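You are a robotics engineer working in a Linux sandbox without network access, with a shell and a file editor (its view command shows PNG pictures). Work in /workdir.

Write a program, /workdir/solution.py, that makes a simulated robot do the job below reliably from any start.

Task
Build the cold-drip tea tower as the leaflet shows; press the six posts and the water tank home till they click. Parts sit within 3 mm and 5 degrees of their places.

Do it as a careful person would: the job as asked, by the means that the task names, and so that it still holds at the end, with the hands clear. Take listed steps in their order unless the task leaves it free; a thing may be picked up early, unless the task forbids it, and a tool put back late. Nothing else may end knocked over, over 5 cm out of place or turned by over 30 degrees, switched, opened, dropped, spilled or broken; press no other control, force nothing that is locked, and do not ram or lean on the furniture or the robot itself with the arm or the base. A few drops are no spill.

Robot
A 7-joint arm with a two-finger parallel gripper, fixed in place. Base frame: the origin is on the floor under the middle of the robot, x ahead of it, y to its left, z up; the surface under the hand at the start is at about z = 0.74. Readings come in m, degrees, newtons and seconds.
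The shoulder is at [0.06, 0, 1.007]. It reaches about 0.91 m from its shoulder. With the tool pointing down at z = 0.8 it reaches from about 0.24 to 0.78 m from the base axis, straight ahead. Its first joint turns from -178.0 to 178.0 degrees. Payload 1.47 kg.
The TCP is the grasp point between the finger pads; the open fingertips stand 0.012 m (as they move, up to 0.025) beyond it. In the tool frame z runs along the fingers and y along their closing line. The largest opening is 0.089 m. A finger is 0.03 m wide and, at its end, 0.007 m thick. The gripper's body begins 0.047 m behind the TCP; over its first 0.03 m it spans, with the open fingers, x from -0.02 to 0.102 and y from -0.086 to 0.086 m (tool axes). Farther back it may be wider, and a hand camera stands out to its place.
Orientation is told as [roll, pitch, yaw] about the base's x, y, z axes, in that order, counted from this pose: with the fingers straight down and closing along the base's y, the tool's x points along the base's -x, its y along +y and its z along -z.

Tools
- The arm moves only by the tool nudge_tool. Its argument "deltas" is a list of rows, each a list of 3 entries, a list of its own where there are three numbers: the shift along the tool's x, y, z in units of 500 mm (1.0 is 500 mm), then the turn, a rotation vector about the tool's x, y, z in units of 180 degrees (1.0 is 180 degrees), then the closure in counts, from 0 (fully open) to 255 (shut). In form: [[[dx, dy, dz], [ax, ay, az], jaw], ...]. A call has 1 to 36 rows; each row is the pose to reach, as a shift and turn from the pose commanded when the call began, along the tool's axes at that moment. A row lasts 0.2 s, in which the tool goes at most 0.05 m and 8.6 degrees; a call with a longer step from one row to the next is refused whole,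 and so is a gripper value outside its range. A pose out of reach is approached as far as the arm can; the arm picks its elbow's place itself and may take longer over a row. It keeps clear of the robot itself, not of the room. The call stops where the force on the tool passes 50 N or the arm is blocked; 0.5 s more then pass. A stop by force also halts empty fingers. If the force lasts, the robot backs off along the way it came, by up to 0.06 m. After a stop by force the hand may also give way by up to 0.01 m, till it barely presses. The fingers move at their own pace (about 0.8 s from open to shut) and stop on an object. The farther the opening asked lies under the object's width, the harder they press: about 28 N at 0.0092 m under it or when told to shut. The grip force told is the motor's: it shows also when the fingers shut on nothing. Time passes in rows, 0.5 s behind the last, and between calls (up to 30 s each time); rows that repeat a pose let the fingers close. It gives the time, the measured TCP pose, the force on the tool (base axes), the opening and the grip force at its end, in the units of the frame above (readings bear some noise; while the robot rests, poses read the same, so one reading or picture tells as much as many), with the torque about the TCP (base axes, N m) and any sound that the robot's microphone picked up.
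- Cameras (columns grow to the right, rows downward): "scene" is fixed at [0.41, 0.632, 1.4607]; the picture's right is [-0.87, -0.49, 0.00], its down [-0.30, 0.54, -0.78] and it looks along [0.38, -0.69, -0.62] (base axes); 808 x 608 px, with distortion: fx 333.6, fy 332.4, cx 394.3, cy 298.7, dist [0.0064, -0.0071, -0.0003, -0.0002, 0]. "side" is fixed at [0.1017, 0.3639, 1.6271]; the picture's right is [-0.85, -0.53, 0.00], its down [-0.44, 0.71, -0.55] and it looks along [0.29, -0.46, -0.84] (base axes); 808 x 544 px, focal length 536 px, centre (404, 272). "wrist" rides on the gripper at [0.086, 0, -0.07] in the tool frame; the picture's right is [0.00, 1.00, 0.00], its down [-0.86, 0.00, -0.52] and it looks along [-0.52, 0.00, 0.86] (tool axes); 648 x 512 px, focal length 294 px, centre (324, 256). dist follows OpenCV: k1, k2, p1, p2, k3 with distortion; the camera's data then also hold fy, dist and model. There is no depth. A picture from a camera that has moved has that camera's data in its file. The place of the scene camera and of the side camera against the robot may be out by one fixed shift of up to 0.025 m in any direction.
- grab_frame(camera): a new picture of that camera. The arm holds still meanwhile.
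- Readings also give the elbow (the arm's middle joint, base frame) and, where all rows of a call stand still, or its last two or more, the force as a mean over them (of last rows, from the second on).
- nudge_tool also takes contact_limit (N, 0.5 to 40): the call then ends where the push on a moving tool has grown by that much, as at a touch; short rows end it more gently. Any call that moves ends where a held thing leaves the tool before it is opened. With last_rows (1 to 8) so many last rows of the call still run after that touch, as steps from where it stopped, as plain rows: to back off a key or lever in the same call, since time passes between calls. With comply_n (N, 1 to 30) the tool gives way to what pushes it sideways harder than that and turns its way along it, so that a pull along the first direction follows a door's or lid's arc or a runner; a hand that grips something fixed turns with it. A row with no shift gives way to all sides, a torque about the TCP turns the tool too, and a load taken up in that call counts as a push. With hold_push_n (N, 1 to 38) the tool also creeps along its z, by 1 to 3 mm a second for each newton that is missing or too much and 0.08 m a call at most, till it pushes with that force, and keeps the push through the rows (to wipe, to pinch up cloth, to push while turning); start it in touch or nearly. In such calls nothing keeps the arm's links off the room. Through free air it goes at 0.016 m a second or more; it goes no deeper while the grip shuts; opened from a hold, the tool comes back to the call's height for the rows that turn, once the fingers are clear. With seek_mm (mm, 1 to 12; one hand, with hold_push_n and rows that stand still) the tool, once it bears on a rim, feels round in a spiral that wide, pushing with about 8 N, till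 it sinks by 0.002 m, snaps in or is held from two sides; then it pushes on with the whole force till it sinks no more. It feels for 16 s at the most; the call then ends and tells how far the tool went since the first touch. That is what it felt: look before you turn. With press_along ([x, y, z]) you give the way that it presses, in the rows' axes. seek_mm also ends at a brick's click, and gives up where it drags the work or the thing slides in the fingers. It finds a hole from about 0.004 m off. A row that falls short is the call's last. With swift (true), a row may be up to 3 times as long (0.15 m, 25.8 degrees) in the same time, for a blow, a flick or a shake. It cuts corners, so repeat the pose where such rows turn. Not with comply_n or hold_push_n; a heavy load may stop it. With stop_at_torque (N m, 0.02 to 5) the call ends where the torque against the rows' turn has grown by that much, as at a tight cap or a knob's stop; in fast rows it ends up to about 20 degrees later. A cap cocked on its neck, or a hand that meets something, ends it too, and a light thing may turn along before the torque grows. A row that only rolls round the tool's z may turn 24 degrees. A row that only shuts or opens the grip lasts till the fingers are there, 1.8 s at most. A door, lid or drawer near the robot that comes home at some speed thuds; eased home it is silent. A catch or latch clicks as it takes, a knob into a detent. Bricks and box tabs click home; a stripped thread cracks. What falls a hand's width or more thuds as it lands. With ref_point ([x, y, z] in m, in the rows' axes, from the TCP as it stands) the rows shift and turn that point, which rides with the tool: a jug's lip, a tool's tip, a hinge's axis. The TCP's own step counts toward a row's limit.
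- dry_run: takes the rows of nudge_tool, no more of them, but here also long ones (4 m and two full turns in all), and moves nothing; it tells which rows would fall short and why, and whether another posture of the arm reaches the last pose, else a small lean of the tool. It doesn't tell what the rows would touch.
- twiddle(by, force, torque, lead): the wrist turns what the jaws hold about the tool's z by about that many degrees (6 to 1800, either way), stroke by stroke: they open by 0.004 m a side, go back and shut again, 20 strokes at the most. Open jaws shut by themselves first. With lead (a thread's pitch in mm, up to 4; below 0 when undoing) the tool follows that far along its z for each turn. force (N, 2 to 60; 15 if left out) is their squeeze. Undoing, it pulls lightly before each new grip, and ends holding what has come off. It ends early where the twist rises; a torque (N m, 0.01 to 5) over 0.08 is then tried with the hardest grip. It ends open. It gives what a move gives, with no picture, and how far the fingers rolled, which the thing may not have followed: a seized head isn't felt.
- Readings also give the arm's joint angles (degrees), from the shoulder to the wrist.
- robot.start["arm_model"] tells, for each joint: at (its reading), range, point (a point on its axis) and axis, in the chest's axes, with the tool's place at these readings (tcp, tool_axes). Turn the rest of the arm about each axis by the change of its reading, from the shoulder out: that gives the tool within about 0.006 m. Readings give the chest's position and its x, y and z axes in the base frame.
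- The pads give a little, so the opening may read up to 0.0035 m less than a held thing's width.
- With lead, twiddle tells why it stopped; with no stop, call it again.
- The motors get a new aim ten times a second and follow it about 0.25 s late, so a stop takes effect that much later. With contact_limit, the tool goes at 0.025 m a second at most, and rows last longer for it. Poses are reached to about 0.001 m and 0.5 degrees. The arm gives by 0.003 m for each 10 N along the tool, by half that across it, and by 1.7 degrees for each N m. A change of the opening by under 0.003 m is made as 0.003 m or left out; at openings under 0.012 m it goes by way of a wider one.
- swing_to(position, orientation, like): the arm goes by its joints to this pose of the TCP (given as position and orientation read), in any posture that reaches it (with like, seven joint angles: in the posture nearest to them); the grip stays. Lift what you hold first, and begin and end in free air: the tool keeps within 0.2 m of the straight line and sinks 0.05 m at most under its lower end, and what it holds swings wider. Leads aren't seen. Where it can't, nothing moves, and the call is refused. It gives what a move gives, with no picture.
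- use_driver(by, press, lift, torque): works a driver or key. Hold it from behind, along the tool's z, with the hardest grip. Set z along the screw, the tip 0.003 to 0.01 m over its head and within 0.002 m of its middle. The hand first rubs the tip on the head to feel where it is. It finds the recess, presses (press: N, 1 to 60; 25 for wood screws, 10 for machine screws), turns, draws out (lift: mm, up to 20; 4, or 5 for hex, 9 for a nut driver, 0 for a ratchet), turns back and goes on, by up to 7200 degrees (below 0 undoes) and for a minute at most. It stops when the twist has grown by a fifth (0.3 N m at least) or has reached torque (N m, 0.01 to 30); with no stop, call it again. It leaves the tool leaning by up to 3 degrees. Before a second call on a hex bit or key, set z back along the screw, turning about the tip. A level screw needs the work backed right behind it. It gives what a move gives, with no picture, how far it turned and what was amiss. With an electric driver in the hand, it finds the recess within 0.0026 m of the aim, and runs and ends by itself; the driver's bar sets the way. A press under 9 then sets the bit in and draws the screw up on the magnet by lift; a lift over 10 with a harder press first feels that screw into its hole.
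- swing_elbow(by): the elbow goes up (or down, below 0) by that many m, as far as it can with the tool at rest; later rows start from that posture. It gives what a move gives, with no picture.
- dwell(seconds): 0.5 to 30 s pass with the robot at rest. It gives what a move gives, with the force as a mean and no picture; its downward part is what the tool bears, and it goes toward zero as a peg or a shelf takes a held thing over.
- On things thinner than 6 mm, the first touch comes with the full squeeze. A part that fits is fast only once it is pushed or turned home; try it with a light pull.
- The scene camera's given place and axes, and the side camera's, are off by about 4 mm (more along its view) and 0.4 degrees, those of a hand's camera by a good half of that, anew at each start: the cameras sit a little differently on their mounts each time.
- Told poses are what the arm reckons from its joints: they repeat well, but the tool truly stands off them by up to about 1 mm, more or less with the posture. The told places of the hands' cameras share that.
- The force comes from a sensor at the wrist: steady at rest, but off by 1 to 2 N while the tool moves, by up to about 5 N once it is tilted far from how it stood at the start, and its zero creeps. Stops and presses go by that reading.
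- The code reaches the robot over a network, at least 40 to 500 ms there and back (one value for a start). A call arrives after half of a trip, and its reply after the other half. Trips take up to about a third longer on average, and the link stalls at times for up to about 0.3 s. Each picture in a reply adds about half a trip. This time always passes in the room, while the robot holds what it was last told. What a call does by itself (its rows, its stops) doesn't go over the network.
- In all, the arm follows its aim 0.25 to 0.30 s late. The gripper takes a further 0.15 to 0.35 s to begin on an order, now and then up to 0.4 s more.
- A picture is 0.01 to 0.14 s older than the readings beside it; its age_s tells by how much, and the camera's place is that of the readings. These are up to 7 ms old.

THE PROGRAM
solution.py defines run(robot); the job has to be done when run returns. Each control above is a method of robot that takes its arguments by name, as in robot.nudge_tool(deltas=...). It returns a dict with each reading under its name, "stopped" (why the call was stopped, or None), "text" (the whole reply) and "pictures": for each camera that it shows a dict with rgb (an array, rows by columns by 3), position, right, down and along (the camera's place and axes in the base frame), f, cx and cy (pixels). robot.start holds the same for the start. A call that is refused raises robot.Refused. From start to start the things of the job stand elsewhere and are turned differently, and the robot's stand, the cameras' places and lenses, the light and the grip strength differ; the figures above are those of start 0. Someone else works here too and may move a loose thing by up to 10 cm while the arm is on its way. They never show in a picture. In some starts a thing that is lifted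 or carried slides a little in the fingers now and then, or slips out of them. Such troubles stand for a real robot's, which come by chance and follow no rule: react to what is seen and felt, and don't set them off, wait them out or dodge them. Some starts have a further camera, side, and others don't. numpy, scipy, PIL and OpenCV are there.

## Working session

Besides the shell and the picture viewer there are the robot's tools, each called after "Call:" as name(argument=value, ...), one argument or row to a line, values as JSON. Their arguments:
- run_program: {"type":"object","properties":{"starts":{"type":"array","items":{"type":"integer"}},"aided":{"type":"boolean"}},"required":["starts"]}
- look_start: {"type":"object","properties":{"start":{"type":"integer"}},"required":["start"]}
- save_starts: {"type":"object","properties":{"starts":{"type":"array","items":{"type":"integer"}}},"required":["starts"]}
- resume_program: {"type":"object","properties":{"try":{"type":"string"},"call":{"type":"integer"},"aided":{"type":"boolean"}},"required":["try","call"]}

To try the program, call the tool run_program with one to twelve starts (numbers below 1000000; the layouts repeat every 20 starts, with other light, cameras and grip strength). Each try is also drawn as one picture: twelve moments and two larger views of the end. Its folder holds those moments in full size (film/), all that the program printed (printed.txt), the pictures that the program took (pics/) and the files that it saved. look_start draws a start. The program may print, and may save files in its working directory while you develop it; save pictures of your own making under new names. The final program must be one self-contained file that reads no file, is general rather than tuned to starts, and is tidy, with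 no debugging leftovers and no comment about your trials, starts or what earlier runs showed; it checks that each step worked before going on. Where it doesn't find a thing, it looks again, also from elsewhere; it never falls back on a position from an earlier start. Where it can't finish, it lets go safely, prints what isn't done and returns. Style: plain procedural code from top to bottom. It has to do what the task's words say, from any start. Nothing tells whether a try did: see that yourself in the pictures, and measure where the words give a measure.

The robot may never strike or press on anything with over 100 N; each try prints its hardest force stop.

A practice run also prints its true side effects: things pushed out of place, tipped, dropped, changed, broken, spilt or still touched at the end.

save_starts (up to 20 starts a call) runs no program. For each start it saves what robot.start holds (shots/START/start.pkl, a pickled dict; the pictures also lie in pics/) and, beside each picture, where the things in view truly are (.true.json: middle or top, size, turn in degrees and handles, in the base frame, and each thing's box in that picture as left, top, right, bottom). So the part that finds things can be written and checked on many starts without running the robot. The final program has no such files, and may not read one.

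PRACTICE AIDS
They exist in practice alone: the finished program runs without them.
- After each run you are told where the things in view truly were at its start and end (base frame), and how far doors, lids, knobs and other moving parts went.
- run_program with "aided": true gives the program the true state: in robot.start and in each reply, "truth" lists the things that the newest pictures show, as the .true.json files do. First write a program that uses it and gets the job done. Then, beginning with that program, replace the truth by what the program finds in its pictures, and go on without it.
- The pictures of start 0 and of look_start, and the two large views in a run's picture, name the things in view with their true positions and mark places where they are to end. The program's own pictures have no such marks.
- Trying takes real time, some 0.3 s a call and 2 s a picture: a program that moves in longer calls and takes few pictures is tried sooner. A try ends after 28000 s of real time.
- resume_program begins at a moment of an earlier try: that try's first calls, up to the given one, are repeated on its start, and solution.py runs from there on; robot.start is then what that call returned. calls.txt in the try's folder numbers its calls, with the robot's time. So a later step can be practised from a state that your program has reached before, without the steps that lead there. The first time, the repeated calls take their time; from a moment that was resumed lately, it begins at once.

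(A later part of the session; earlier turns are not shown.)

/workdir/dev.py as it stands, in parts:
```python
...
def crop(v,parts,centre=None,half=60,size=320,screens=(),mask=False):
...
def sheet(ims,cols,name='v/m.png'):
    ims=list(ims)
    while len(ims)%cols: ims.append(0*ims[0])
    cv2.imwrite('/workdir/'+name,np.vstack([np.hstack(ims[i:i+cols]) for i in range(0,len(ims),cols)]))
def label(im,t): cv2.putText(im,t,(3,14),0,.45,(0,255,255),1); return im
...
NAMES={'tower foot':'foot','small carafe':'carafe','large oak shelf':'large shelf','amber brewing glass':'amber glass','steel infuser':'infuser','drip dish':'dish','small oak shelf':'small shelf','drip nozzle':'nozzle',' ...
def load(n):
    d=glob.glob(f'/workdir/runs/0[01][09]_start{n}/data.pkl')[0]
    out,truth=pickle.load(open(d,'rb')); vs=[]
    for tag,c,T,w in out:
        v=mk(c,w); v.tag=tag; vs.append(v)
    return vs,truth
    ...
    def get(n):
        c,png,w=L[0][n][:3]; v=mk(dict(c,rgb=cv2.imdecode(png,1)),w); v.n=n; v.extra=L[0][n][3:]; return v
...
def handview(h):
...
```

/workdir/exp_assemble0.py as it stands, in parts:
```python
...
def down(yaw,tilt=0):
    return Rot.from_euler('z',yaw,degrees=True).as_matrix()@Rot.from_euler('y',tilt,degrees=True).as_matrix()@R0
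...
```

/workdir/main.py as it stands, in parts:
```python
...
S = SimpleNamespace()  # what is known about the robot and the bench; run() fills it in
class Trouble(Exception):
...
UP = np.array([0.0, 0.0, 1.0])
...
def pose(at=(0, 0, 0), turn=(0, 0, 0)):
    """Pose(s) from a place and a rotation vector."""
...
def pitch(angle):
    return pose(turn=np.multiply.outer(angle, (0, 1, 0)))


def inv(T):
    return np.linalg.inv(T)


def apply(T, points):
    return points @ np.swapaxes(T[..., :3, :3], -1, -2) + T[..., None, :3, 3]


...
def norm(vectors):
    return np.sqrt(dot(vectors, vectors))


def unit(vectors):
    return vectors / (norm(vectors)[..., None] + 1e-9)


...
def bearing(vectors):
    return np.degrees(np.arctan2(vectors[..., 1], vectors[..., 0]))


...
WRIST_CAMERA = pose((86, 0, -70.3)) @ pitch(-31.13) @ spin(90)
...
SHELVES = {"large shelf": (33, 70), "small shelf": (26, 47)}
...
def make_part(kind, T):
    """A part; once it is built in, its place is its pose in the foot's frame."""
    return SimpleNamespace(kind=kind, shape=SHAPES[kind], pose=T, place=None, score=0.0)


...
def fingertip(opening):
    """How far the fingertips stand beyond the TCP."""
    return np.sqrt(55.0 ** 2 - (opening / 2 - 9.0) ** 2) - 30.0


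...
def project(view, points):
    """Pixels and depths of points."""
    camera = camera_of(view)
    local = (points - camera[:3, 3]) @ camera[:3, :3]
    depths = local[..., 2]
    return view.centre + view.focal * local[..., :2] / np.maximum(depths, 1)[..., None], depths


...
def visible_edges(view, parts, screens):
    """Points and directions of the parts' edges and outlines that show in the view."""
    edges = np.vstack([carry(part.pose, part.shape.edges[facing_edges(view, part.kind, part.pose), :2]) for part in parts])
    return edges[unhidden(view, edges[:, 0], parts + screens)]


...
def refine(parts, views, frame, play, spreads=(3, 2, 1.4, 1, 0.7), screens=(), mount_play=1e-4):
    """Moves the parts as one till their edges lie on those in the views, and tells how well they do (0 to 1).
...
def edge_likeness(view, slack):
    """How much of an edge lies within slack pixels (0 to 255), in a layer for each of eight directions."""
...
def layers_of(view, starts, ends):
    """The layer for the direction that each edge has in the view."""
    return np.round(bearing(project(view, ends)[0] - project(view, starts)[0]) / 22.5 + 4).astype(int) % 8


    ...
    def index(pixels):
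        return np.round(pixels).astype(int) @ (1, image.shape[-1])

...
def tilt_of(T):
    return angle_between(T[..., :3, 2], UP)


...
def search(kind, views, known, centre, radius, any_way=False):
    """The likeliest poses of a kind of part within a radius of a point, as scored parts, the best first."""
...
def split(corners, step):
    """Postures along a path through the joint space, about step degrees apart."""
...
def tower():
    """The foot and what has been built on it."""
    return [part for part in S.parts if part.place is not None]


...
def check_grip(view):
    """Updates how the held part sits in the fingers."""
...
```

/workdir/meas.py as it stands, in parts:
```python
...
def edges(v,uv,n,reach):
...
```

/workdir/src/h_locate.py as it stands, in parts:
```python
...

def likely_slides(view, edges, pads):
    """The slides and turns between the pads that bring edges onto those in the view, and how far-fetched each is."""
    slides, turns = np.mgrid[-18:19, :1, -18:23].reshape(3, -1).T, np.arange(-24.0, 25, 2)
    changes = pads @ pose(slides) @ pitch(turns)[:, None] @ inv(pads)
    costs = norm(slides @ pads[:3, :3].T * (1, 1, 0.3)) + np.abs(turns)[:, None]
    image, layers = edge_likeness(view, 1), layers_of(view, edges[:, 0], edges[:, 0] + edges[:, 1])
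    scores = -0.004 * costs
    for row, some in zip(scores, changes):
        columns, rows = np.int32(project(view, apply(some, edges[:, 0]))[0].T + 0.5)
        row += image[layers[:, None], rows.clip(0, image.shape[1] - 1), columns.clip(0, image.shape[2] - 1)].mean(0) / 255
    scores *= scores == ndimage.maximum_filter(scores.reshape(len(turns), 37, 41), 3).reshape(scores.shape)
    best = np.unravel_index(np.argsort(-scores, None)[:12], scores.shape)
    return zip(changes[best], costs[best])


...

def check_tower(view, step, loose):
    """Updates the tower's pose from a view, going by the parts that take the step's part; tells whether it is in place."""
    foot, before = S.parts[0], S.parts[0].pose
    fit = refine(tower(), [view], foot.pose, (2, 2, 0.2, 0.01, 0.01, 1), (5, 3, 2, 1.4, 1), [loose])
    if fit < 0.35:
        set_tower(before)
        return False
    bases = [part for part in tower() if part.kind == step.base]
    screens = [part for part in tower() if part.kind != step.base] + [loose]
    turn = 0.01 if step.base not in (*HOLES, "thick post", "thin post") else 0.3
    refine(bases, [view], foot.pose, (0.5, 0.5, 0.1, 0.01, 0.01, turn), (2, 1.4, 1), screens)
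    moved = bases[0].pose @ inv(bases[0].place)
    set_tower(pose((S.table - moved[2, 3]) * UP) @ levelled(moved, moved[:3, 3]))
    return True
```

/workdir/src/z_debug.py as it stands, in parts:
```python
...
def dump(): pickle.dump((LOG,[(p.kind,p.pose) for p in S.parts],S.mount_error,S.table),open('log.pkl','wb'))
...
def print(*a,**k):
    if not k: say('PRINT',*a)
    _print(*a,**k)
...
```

```bash
cd /workdir; grep -B8 -A8 "PRINT Trying" runs/015_start74/log.txt runs/015_start77/log.txt runs/015_start72/log.txt -h | grep -v "^ *[0-9]* *#.*changed" | cut -c1-200; echo; grep -h "inspect" runs/015*/log.txt | python -c "
import sys,re
import numpy as np
R={}
for l in sys.stdin:
    m=re.search(r'inspect (.*) ([-\d.]+)->([-\d.]+) .*ERR \[(.*)\] tilt (\d+)/(\d+)',l)
    if m:
        e=np.linalg.norm([float(x) for x in m[4].split()]); R.setdefault((m[1],e<8 and abs(int(m[5])-int(m[6]))<10),[]).append(float(m[3]))
for k in sorted(R): print(k,len(R[k]),sorted(R[k])[:6],max(R[k]))
"
```

```text
 333 inspect dish 0.36->0.45 moved 2.4 tilt 0 [566. -49. 748.] [39, 40] ERR [-0.4  1.   0.5] tilt 0/0
 342 inspect dish 0.16->0.05 moved 7.4 tilt 30 [707. 545. 759.] [41, 42] ERR [140.7 595.   11.1] tilt 30/0
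 373 inspect carafe 0.43->0.47 moved 0.5 tilt 0 [308. 197. 773.] [43, 44] ERR [-0.1  0.9  0.4] tilt 0/0
 376 stock table 740.2 [ 0.5 -1.  -1.9  0.   0.2 -0.1] foot 0.65 large 0.69 small 0.70 lid 0.71 thick 0.56 thick 0.53 thick 0.50 thin  0.60 thin  0.54 thin  0.56 infus 0.64 nozzl 0.72 tank 0.44 dish 0
 376 == carafe (call 151)
 383 inspect carafe 0.47->0.46 moved 0.2 tilt 0 [308. 197. 773.] [45, 46] ERR [-0.   0.9  0.2] tilt 0/0
 385 plan carafe cost 1.3 tilt 0 open 75 [ 38.  -8.  -0. 160.   0.  28.  23.] 
 390    TRUTH moved small carafe [308. 196. 779.] [394. 165. 779.]
 390 PRINT Trying again: the carafe is no longer where it was.
 390 == carafe (call 162)
 398 inspect carafe 0.46->0.51 moved 91.5 tilt 0 [394. 165. 773.] [48, 49] ERR [0.  0.4 0.7] tilt 0/0
 400 plan carafe cost 1.9 tilt 0 open 75 [ 26.   2.  -0. 149.  -0.  29. -19.] 
 407   approach [20  6  0] False off [-0.5  0.2 -0.3] 0.3 F [0.0, -0.2, 0.0]
 414  took: v50 fit 0.62/0.63 shift [-0.4  0.  -0.2] w 52.4
 420  grip v51 fits [7.2 7.2 4.7 4.7 4.9] change [-0.9 -0.1  0.3] [-0.  -0.5  0. ] ERR [-1.6  0.6  0. ] tilt 0/0
 420  tower v51 True fits 0.83 0.83 change [-0.2 -0.2] -0.01 ERR [-0.5  0.9  0.2] tilt 0/0
 422   approach [14] False off [-0.1 -0.4 14. ] 0.4 F [0.2, -0.2, -1.2]
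--
 822   approach [36.4 33.4 16.7 -2.  -7. ] True off [ 0.4  0.2 -0.8] 0.3 F [-0.4, 0.9, 0.8]
 828  tower v72 True fits 0.72 0.76 change [-0.2 -0.1] -0.02 ERR [ 1.4 -1.  -0.2] tilt 0/0
 828  seat True True fits 0.77 0.55 [-0.7 -0.5 -0.8  0.1 -0.4  0. ] ERR [-0.1 -0.1 -0.6] tilt 0/0
 828 == dish (call 429)
 836 inspect dish 0.80->0.79 moved 0.3 tilt 0 [650.  30. 748.] [73, 74] ERR [-0.3  0.8  0.1] tilt 0/0
 838 plan dish cost 2.2 tilt 0 open 76 [  3.  37.  -0.  98.   0.  44. -12.] 
 847   approach [20  6  0] False off [ 0.4 -0.   2.5] 0.5 F [-1.3, 0.7, 2.7]
 855 PRINT Trying again: the fingers did not close on the dish.
 855 == dish (call 451)
 859    TRUTH moved drip dish [650.  29. 748.] [705. -19. 748.]
 864 inspect dish 0.79->0.81 moved 73.2 tilt 0 [705. -19. 748.] [76, 77] ERR [-0.2  0.3 -0.1] tilt 0/0
 865 plan dish cost 2.2 tilt 0 open 76 [ -2.  47.  -0.  81.   0.  52. -17.] 
 875   approach [20  6  0] False off [-0.3  0.2 -0.2] 0.4 F [-0.4, 0.9, -0.3]
 883  took: v78 fit 0.84/0.80 shift [0.  0.2 0. ] w 54.0
 889  grip v79 fits [7.2 6.4 7.3 3.9 4.8] change [ 0.1 -0.1 -0.1] [-0.  -0.4  0. ] ERR [ 0.4  0.4 -0.2] tilt 0/0
 889  tower v79 True fits 0.64 0.77 change [0.8 1. ] 0.06 ERR [ 2.1  0.  -0.2] tilt 0/0
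--
 463  seat True True fits 0.70 0.70 [ 0.6  0.3 -0.6 -0.1  0.3  0. ] ERR [-0.6  0.2 -0.3] tilt 0/0
 463 == thick post (call 211)
 466 plan thick post cost 1.9 tilt 15 open 43 [ 38.  -9.  -0. 148. -19.  49. -54.] 
 473 inspect thick post 0.51->0.56 moved 0.4 tilt 0 [355. 169. 806.] [49, 50] ERR [0.3 0.4 0.3] tilt 0/0
 476 plan thick post cost 1.9 tilt 15 open 43 [ 38.  -9.  -0. 148. -19.  49. -54.] 
 482   approach [20  6  0] False off [ 0.  -0.1 -0.9] 0.1 F [-0.1, 0.2, 0.0]
 487  took: v51 fit 0.75/0.79 shift [ 0.2 -0.4  0. ] w 20.8
 490    #233 swing_to stop: the held thing left the tool; the commanded pose is now the measured one | heard thud F [-0.1, 0.0, -0.1] w 0.0073
 491 PRINT Trying again: the thick post slipped out of the fingers.
 491 == thick post (call 235)
 493 plan thick post cost 2.1 tilt 15 open 43 [ 38.  -9.  -0. 148. -19.  49. -54.] 
 506 inspect thick post 0.56->0.48 moved 101.7 tilt 107 [343. 260. 763.] [52, 53] ERR [ 0.3  1.8 -0.6] tilt 107/106
 569  find_tower [ 0.1 -0.1  0.1  0.   0.  -0.1]
 612 inspect thick post 0.50->0.59 moved 0.6 tilt 0 [364. 118. 806.] [74, 75] ERR [ 0.4 -0.2  0.5] tilt 0/0
 636 inspect thick post 0.38->0.57 moved 9.9 tilt 106 [343. 260. 763.] [76, 77] ERR [ 0.   1.2 -0.3] tilt 106/106
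 652 inspect thin post 0.50->0.63 moved 0.7 tilt 0 [309. 108. 800.] [78, 79] ERR [0.2 0.  0.7] tilt 0/0
 669 inspect thin post 0.50->0.58 moved 0.4 tilt 0 [300. 160. 800.] [80, 81] ERR [0.5 0.5 0.8] tilt 0/0
--
1018  tower v116 True fits 0.73 0.63 change [ 0.1 -0.6] -0.02 ERR [ 0.   1.1 -0.5] tilt 0/0
1018  seat True True fits 0.76 0.76 [ 1.  -0.7 -0.4  0.1  0.1  0. ] ERR [-0.2  0.2 -0.4] tilt 0/0
1018 == dish (call 597)
1026 inspect dish 0.79->0.75 moved 0.5 tilt 0 [ 312. -440.  748.] [117, 118] ERR [-0.   0.6 -0.4] tilt 0/0
1027 plan dish cost 2.2 tilt 0 open 76 [-60.  25.  -0. 120.   0.  35. -15.] 
1036   approach [20  6  0] False off [0.5 0.1 0.1] 0.1 F [-0.3, 0.6, 1.1]
1043  took: v119 fit 0.81/0.73 shift [ 0.  -0.3 -0. ] w 53.1
1045    #619 swing_to stop: the held thing left the tool; the commanded pose is now the measured one | heard thud F [-0.5, 0.7, 0.8] w 0.0399
1047 PRINT Trying again: the dish slipped out of the fingers.
1047 == dish (call 621)
1050    TRUTH moved drip dish [ 312. -441.  748.] [ 343. -401.  748.]
1053 inspect dish 0.75->0.75 moved 50.8 tilt 0 [ 343. -400.  747.] [120, 121] ERR [-0.4  0.8 -0.5] tilt 0/0
1055 plan dish cost 3.1 tilt 0 open 76 [-55.  22.   0. 124.   0.  34.  20.] 
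1063   approach [20  6  0] False off [ 0.3 -0.2  0.6] 0.4 F [-0.3, 0.6, 1.0]
1069  took: v122 fit 0.74/0.73 shift [-0.1  0.1 -0.2] w 53.5
1077  grip v123 fits [5.9 6.  5.7 4.4 4.4] change [0.2 0.2 0.1] [-0.  -0.1 -0. ] ERR [-0.2  0.4 -0. ] tilt 0/0
1078  tower v123 True fits 0.60 0.76 change [0.6 1. ] -0.00 ERR [ 0.7  2.1 -0.5] tilt 0/0

('amber glass', np.False_) 1 [0.45] 0.45
('amber glass', True) 21 [0.47, 0.49, 0.5, 0.51, 0.51, 0.52] 0.66
('carafe', True) 14 [0.39, 0.4, 0.42, 0.43, 0.45, 0.46] 0.52
('dish', np.False_) 2 [0.05, 0.05] 0.05
('dish', True) 9 [0.45, 0.45, 0.73, 0.75, 0.75, 0.78] 0.81
('infuser', True) 5 [0.56, 0.63, 0.65, 0.66, 0.68] 0.68
('large shelf', np.False_) 3 [0.66, 0.69, 0.7] 0.7
('large shelf', True) 3 [0.68, 0.68, 0.69] 0.69
('lid', True) 5 [0.68, 0.74, 0.74, 0.74, 0.77] 0.77
('nozzle', True) 5 [0.68, 0.69, 0.7, 0.71, 0.74] 0.74
('small shelf', np.False_) 5 [0.21, 0.23, 0.23, 0.72, 0.74] 0.74
('small shelf', True) 8 [0.49, 0.51, 0.51, 0.52, 0.53, 0.64] 0.72
('tank', True) 16 [0.4, 0.41, 0.41, 0.41, 0.42, 0.44] 0.56
('thick post', True) 54 [0.43, 0.46, 0.48, 0.49, 0.49, 0.49] 0.62
('thin post', True) 46 [0.51, 0.52, 0.53, 0.53, 0.54, 0.54] 0.65
```

```bash
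cd /workdir; grep -h -B1 -A0 "seek_mm" runs/015*/log.txt | grep -v "stop:" | cut -c1-150; grep -h "seat \|pressed top" runs/015*/log.txt | grep -v "True True" | cut -c1-200;  grep -c "pressed top" runs/015*/log.txt; grep -h " grip v" runs/015*/log.txt | python -c "
import sys,re
import numpy as np
for l in sys.stdin:
    m=re.search(r'change \[(.*?)\] \[(.*?)\] ERR \[(.*)\] tilt (\d+)/(\d+)',l)
    if m:
        e=np.array([float(x) for x in m[3].split()]); c=np.array([float(x) for x in m[1].split()])
        if np.abs(e).max()>2.9 or np.abs(c).max()>4 or abs(int(m[4])-int(m[5]))>2: print(l.strip()[:170])
"
```

```text
 820   push 10 {'seek_mm': 5} moved [  0.8   1.1 -22.1] F [0.7, -0.2, 0.5] ['stopped in row 6: it sank and bears again, or is held from two sides; the
--
1138   push 10 {'seek_mm': 5} moved [ -4.5   3.3 -10.4] F [1.7, -0.6, 0.8] ['stopped in row 6: it sank and bears again, or is held from two sides; the
--
 592   approach [11.2  8.2  4.1 -2.  -7. ] True off [ 0.2 -0.   8.2] 0.2 F [-0.2, 0.2, -0.6]
 616   push 10 {'seek_mm': 5} moved [ -2.9   3.7 -10.4] F [-3.3, -3.3, 9.1] []
--
 830   push 10 {'seek_mm': 5} moved [  3.    1.6 -10.2] F [-0.1, 1.8, 1.3] ['stopped in row 6: it sank and bears again, or is held from two sides; the
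--
1284   push 10 {'seek_mm': 5} moved [  3.3  -1.4 -10.1] F [-0.4, 0.9, 2.8] ['stopped in row 6: it sank and bears again, or is held from two sides; the
--
 828   push 10 {'seek_mm': 5} moved [ 3.5 -1.5 -9.8] F [-0.5, 0.6, 0.2] ['stopped in row 6: it sank and bears again, or is held from two sides; the co
--
1151   approach [11.6  8.6  4.3 -2.  -7. ] True off [ 0.5 -0.1 10.4] 0.2 F [-0.4, 0.5, -0.2]
1204   push 10 {'seek_mm': 5} moved [ -4.2   0.9 -11.6] F [1.8, -3.8, 8.5] []
runs/015_start63/log.txt:0
runs/015_start65/log.txt:0
runs/015_start70/log.txt:0
runs/015_start72/log.txt:0
runs/015_start74/log.txt:0
runs/015_start77/log.txt:0
591  grip v60 fits [4.6 7.  7.  7.9 5.3] change [1.5 0.3 4.4] [-0.   2.4  0. ] ERR [-3.5 -0.7 -0.9] tilt 2/0
599  grip v61 fits [7.4 7.4 4.1 3.6 4.3] change [ 0.1 -0.  -0.1] [ 0.  0. -0.] ERR [-3.7 -1.7 -0.4] tilt 0/3
1082  grip v102 fits [5.9 7.3 6.3 5.6 3.5] change [-2.9  0.2  3.1] [ 0.1  0.  -0. ] ERR [-4.3 -1.8 -0.2] tilt 0/1
1092  grip v103 fits [6.9 6.8 5.5 6.  5.2] change [0. 0. 0.] [ 0.  0. -0.] ERR [-4.6 -1.9 -0.2] tilt 0/0
575  grip v56 fits [7.3 7.3 8.3 7.1 4.7] change [1.6 0.  0.5] [-0.1  2.4  0. ] ERR [-3.4  2.6  0.3] tilt 2/0
583  grip v57 fits [8.3 8.1 7.  4.9 4.5] change [ 0.2 -0.  -0.1] [-0.   0.1  0. ] ERR [-3.   2.6 -0.3] tilt 0/2
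738  grip v68 fits [2.8 5.5 5.7 4.8 3.7] change [-3.2  0.3 -0.3] [0.  4.3 0.2] ERR [-1.1  2.4  2.2] tilt 4/7
746  grip v69 fits [5.8 6.1 5.8 5.2 5.1] change [-0.1 -0.1 -0. ] [0.  0.1 0. ] ERR [-0.9  2.2  3.2] tilt 0/3
2128  grip v221 fits [5.2 6.3 5.5 3.7 3.1] change [-2.4  0.1  1.8] [-0.  -0.1  0. ] ERR [ 0.2 -0.5 -3.8] tilt 90/90
803  grip v95 fits [3.5 7.2 7.3 5.9 6.4] change [-17.2  -0.1  10.8] [-0.  -8.1  0. ] ERR [-0.2  1.7  1.4] tilt 8/10
805  grip v96 fits [7.7 7.7 6.9 6.1 6.4] change [-0.2  0.1  0.3] [-0.1 -0.1  0.1] ERR [0.3 2.1 1.1] tilt 0/3
865  grip v102 fits [8.6 8.6 6.8 3.8 4.1] change [-0.2  0.  -0.4] [ 0.  -0.2  0. ] ERR [28.6  8.2  0.1] tilt 0/0
875  grip v103 fits [8.9 8.9 7.6 7.6 5.1] change [ 0. -0. -0.] [ 0. -0.  0.] ERR [29.6  8.1  0. ] tilt 0/0
1260  grip v103 fits [4.7 8.3 8.6 7.5 5.6] change [-0.6 -0.1  6.2] [0.  5.7 0. ] ERR [ 0.7 -1.5 -1.4] tilt 6/6
```

```bash
cd /workdir; export OMP_NUM_THREADS=1 OPENBLAS_NUM_THREADS=1; cat > t6.py <<'E'
from dev import *
H=[]
for d in sorted(glob.glob('runs/01[5]_*')+glob.glob('runs/0[2-9]*')+glob.glob('runs/01[89]*')):
    if not os.path.exists(d+'/log.pkl'): continue
    L=pickle.load(open(d+'/log.pkl','rb')); E=L[0]
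    for n in range(1,len(E)):
        c,png,w,st,held,tr=E[n]
        if not held or not tr: continue
        if isinstance(tr,dict): tr=tr['things']
        told=pose(1000*np.array(c['position'])); told[:3,:3]=np.transpose([c[k] for k in('right','down','along')]); tool=told@inv(WRIST_CAMERA)
        p=make_part(held[0],tool@held[1]); e=p.shape.edges[:,0]; cm=(e.min(0)+e.max(0))/2
        cc=apply(p.pose,cm[None])[0]
        ts=[t for t in tr if NAMES.get(t['name'])==p.kind]; ft=[t for t in tr if t['name']=='tower foot']
        if not ts: continue
        t=min(ts,key=lambda t:norm(1000*np.array(t['centre'])-cc))
        bias=np.zeros(3)
        if ft: bias=1000*np.array(ft[0]['centre'])-(st[0][1][:3,3]+11*UP)
        true=1000*np.array(t['centre'])-bias
        first=E[n-1][4] is None
        H.append(dict(run=d,n=n,c=c,png=png,w=w,st=st,kind=held[0],grip=held[1],mount=L[2],table=L[3],true=true,tilt=t['tilt'],cm=cm,first=first))
        dd=(true-cc)
        if first and 'shelf' not in p.kind and p.kind!='nozzle' and ('post' in p.kind or norm(dd)>2.5):
            xh=unit(tool[:3,0]*[1,1,0]); print(d[-7:],n,'%-11s'%p.kind,'x %5.1f y %5.1f z %5.1f'%(dd@xh,dd@tool[:3,1],dd[2]),'tilt %.0f/%d'%(tilt_of(p.pose),t['tilt']),'tool %.0f'%(180-tilt_of(tool)))
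pickle.dump(H,open('hand2.pkl','wb')); print(len(H))
E
python t6.py
```

```text
start63 54 thick post  x  -0.7 y   0.1 z  -0.9 tilt 0/0 tool 15
start63 60 thick post  x   0.1 y   0.5 z  -3.8 tilt 0/0 tool 15
start63 66 thick post  x  -0.7 y   0.4 z  -3.1 tilt 0/1 tool 15
start63 84 infuser     x  -0.2 y   0.3 z  -3.1 tilt 0/0 tool 0
start63 96 thin post   x  -0.2 y   1.7 z  -1.8 tilt 0/0 tool 15
start63 102 thin post   x   0.6 y  -0.1 z  -2.0 tilt 0/1 tool 15
start63 108 thin post   x   0.7 y  -0.5 z  -0.6 tilt 0/0 tool 15
start65 44 thick post  x   1.3 y   1.4 z  -1.7 tilt 0/1 tool 15
start65 50 thick post  x   0.1 y   0.2 z  -1.6 tilt 0/0 tool 15
start65 56 thick post  x   1.4 y   0.5 z  -0.5 tilt 0/0 tool 15
start65 86 thin post   x   0.5 y  -0.5 z  -1.6 tilt 0/1 tool 15
start65 92 thin post   x   0.5 y   0.8 z  -0.4 tilt 0/0 tool 15
start65 98 thin post   x   0.5 y   0.5 z  -1.5 tilt 0/0 tool 0
start70 47 carafe      x  -3.3 y   0.7 z   2.0 tilt 0/1 tool 75
start70 99 thick post  x   1.4 y   1.1 z  -1.2 tilt 0/0 tool 15
start70 105 thick post  x   1.7 y  -1.2 z  -1.4 tilt 0/0 tool 15
start70 111 thick post  x   0.3 y   0.9 z  -0.2 tilt 0/1 tool 15
start72 46 thick post  x  -0.2 y  -0.1 z  -1.4 tilt 0/1 tool 15
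start72 89 thick post  x   0.1 y   0.6 z  -0.7 tilt 0/0 tool 15
start72 95 thick post  x  -9.6 y   0.2 z   2.0 tilt 0/10 tool 45
start72 129 thin post   x   1.4 y  -0.6 z  -1.6 tilt 0/0 tool 15
start72 135 thin post   x  -0.7 y   0.6 z  -1.5 tilt 0/0 tool 15
start72 141 thin post   x  -0.7 y   0.3 z  -2.8 tilt 0/0 tool 15
start74 97 thick post  x   2.0 y   0.0 z  -1.5 tilt 0/0 tool 15
start74 103 thick post  x   0.3 y   0.4 z  -1.5 tilt 0/0 tool 15
start74 109 thick post  x  -0.1 y  -0.1 z  -0.7 tilt 0/0 tool 15
start74 143 thin post   x   2.3 y   2.2 z  -0.1 tilt 0/0 tool 15
start74 149 thin post   x  -0.1 y  -0.1 z  -1.0 tilt 0/0 tool 15
start74 155 thin post   x   0.6 y   0.2 z  -0.8 tilt 0/0 tool 0
start77 40 thick post  x   1.0 y  -0.1 z  -1.6 tilt 0/1 tool 15
start77 46 thick post  x  -0.7 y  -0.1 z  -1.4 tilt 0/0 tool 15
start77 52 thick post  x  -0.5 y   0.1 z  -1.5 tilt 0/0 tool 15
start77 64 amber glass x   3.2 y   0.5 z  -0.7 tilt 0/0 tool 30
start77 85 thin post   x  -1.1 y   2.1 z  -1.3 tilt 0/0 tool 15
start77 91 thin post   x   0.4 y  -0.8 z  -0.6 tilt 0/0 tool 15
start77 97 thin post   x  -1.0 y   1.0 z  -1.3 tilt 0/0 tool 15
start77 115 tank        x   1.6 y  -2.1 z  -0.1 tilt 0/1 tool 0
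172
```

```bash
cd /workdir; export OMP_NUM_THREADS=1 OPENBLAS_NUM_THREADS=1; cat > t7.py <<'E'
from dev import *
H=pickle.load(open('hand2.pkl','rb'))
ims=[]
for a in sys.argv[1:]:
    r,n=a.split(':'); h=[h for h in H if h['run'].endswith(r) and h['n']==int(n)][0]
    v,p=handview(h); T0=p.pose; c=apply(T0,np.array([[0,0,45.]]))[0]
    ims.append(label(crop(v,[],c,40,520),a))
    p.pose=pose((h['true']-apply(T0,h['cm'][None])[0])*UP)@T0
    pads=v.tool@pose((fingertip(S.width)-8)*UP)
    f=refine([p],[v],pads,(.1,.3,.1,.1,.05,.1),(3,2,1.4,1),tower())
    ims.append(label(crop(v,[p],c,40,520,tower()),'true %.2f'%f))
    check_grip(v); f=refine([p],[v],pads,(.01,)*6,(1,),tower())
    ims.append(label(crop(v,[p],c,40,520,tower()),'est %.2f '%f+str((inv(T0)@p.pose)[:3,3])))
sheet(ims,3)
E
python t7.py 63:102 63:60 65:56
```

```text
(no output)
```

View /workdir/v/m.png

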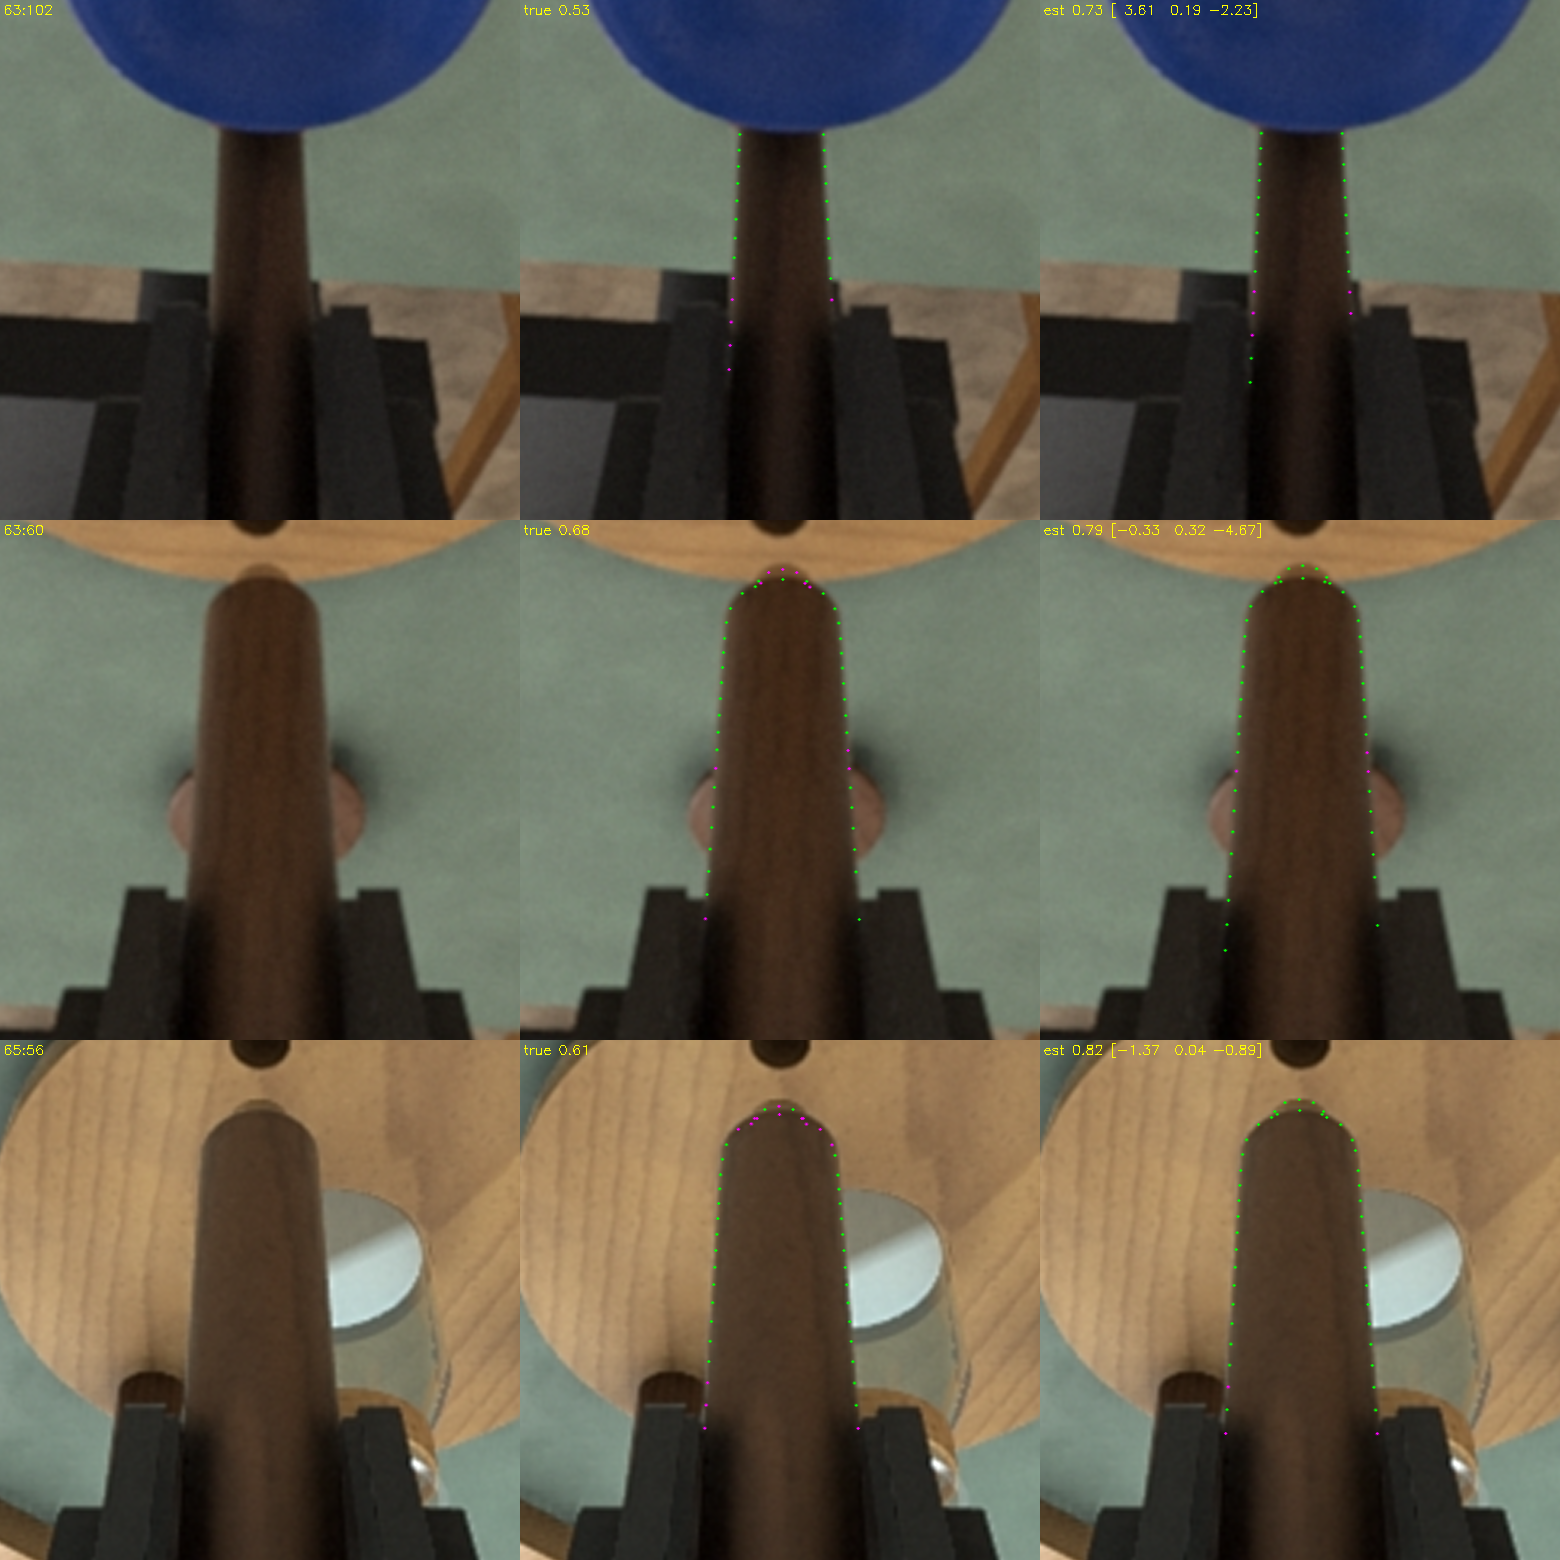

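```bash
cd /workdir; export OMP_NUM_THREADS=1 OPENBLAS_NUM_THREADS=1; python - <<'E'
s=open('src/h_locate.py').read()
a=s.index('def likely_slides'); b=s.index('def check_tower')
s=s[:a]+'''def likely_slides(view, edges, pads, swings):
    """The slides and turns between the pads that bring edges onto those in the view, and how far-fetched each is."""
    slides, turns = np.mgrid[-18:19, :1, -20:17].reshape(3, -1).T, np.arange(-24.0, 25, 2)
    changes = pads @ pose(slides) @ pitch(turns)[:, None] @ inv(pads)
    sideways = np.abs(slides[:, 0]) + np.abs(turns)[:, None]
    costs = 0.012 * (sideways + 0.3 * np.abs(slides[:, 2])) + (0 if swings else np.minimum(EXTRA * sideways, 0.12))
    image, layers = edge_likeness(view, 1), layers_of(view, edges[:, 0], edges[:, 0] + edges[:, 1])
    scores = -costs / 3
    for row, some in zip(scores, changes):
        columns, rows = np.int32(project(view, apply(some, edges[:, 0]))[0].T + 0.5)
        row += image[layers[:, None], rows.clip(0, image.shape[1] - 1), columns.clip(0, image.shape[2] - 1)].mean(0) / 255
    scores *= scores == ndimage.maximum_filter(scores.reshape(len(turns), 37, 37), 3).reshape(scores.shape)
    best = np.unravel_index(np.argsort(-scores, None)[:12], scores.shape)
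    return zip(changes[best], costs[best] + 0.04)


def check_grip(view):
    """Updates how the held part sits in the fingers. One that hangs straight has little cause to move but down."""
    part, start = S.held, view.tool @ S.grip
    swings = part.kind in SHELVES or tilt_of(S.origin) > 10
    pads = view.tool @ pose((fingertip(S.width) - 8) * UP) @ pitch(bearing(view.tool[2, [2, 0]]))
    play = (0.3, 0.3, 0.3, 0.1, 0.3, 0.1) if swings else PLAY
    part.pose = start
    edges, fits = visible_edges(view, [part], tower()), []
    for change, cost in [(np.eye(4), 0), *likely_slides(view, edges[:120], pads, swings)] if len(edges) > 20 else []:
        part.pose = change @ start
        fit = refine([part], [view], pads, play, SPREADS, tower())
        shown = len(visible_edges(view, [part], tower())) / len(edges)
        fits.append((fit * min(1, shown / 0.85) ** 0.5 - cost, part.pose))
    part.pose = max(fits, key=lambda fit: fit[0], default=(0, start))[1]
    if part.kind == "nozzle":
        refine([part], [view], part.pose, (0.01, 0.01, 0.01, 0.01, 0.01, 4))
    S.grip = inv(view.tool) @ part.pose


'''+s[b:]
open('src/h_locate.py','w').write(s)
E
cat > t8.py <<'E'
from dev import *
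import dev
H=[h for h in pickle.load(open('hand2.pkl','rb')) if h['first'] and 'shelf' not in h['kind'] and h['kind']!='nozzle']
A=[((.3,.3,.3,.1,.3,.1),0,(3,2,1.4,1)),((.15,.3,.7,.1,.1,.1),.03,(3,2,1.4,1)),((.15,.3,.7,.1,.1,.1),.03,(3,2,1.4,1.4)),((.08,.3,.7,.1,.05,.1),.03,(3,2,1.4,1.4))]
for dev.PLAY,dev.EXTRA,dev.SPREADS in A[int(sys.argv[1])::2]:
  R={}
  for h in H:
    v,p=handview(h); T0=p.pose
    if tilt_of(T0)>10 or abs(h['tilt'])>3 or 180-tilt_of(v.tool)>40: continue
    S.origin=np.eye(4); r=[]
    for dz in (0,9.4):
        S.grip=inv(v.tool)@pose(dz*UP)@T0; check_grip(v); check_grip(v)
        e=(p.pose[:3,3]+h['cm'][2]*UP-h['true']); r+=[e@unit(v.tool[:3,0]*[1,1,0]),e[2]]
    R.setdefault(p.kind if 'post' in p.kind else 'other',[]).append(r)
  for k,r in R.items():
    r=np.array(r); print(dev.PLAY,dev.EXTRA,dev.SPREADS[-1],'%10s %2d'%(k,len(r)),np.median(r,0),'sd',r.std(0),'max',np.abs(r).max(0),flush=True)
E
(timeout 570 python t8.py 0 > o1.txt 2>&1 &) ; timeout 570 python t8.py 1 > o2.txt 2>&1; sleep 8; cat o1.txt o2.txt
```

```text
(0.3, 0.3, 0.3, 0.1, 0.3, 0.1) 0 1      other 28 [-0.58  0.06 -0.78  0.04] sd [0.95 0.39 1.18 0.61] max [2.95 1.   2.81 2.05]
(0.3, 0.3, 0.3, 0.1, 0.3, 0.1) 0 1 thick post 17 [-0.02  0.78 -0.25  0.44] sd [0.61 0.7  0.65 0.54] max [1.31 1.47 1.39 1.25]
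(0.3, 0.3, 0.3, 0.1, 0.3, 0.1) 0 1  thin post 15 [-0.8   0.58 -1.05  0.09] sd [1.14 0.49 1.97 0.49] max [3.71 1.71 7.34 1.05]
(0.15, 0.3, 0.7, 0.1, 0.1, 0.1) 0.03 1.4      other 28 [-0.42  0.06 -0.43  0.02] sd [0.91 0.39 0.97 0.46] max [3.08 0.92 3.07 1.2 ]
(0.15, 0.3, 0.7, 0.1, 0.1, 0.1) 0.03 1.4 thick post 17 [-0.27  0.86 -0.27  0.82] sd [0.78 0.31 0.58 0.32] max [1.69 1.36 1.52 1.43]
(0.15, 0.3, 0.7, 0.1, 0.1, 0.1) 0.03 1.4  thin post 15 [-0.48  0.65 -0.5   0.83] sd [0.85 0.47 0.88 0.54] max [2.18 1.71 2.18 1.8 ]
(0.15, 0.3, 0.7, 0.1, 0.1, 0.1) 0.03 1      other 28 [-0.48  0.11 -0.38  0.12] sd [0.9  0.46 0.98 0.38] max [3.05 1.19 3.06 1.2 ]
(0.15, 0.3, 0.7, 0.1, 0.1, 0.1) 0.03 1 thick post 17 [-0.3   0.78 -0.29  0.74] sd [0.78 0.31 0.57 0.33] max [1.73 1.35 1.44 1.55]
(0.15, 0.3, 0.7, 0.1, 0.1, 0.1) 0.03 1  thin post 15 [-0.53  0.61 -0.68  0.61] sd [0.86 0.49 0.87 0.56] max [2.09 1.78 2.09 1.86]
(0.08, 0.3, 0.7, 0.1, 0.05, 0.1) 0.03 1.4      other 28 [-0.22  0.03 -0.35  0.02] sd [0.95 0.49 1.   0.47] max [3.1  1.31 3.1  1.34]
(0.08, 0.3, 0.7, 0.1, 0.05, 0.1) 0.03 1.4 thick post 17 [-0.1   0.91 -0.25  0.79] sd [0.87 0.32 0.64 0.31] max [1.86 1.41 1.67 1.39]
(0.08, 0.3, 0.7, 0.1, 0.05, 0.1) 0.03 1.4  thin post 15 [-0.45  0.67 -0.48  0.83] sd [0.88 0.48 0.93 0.55] max [2.34 1.72 2.34 1.83]
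```

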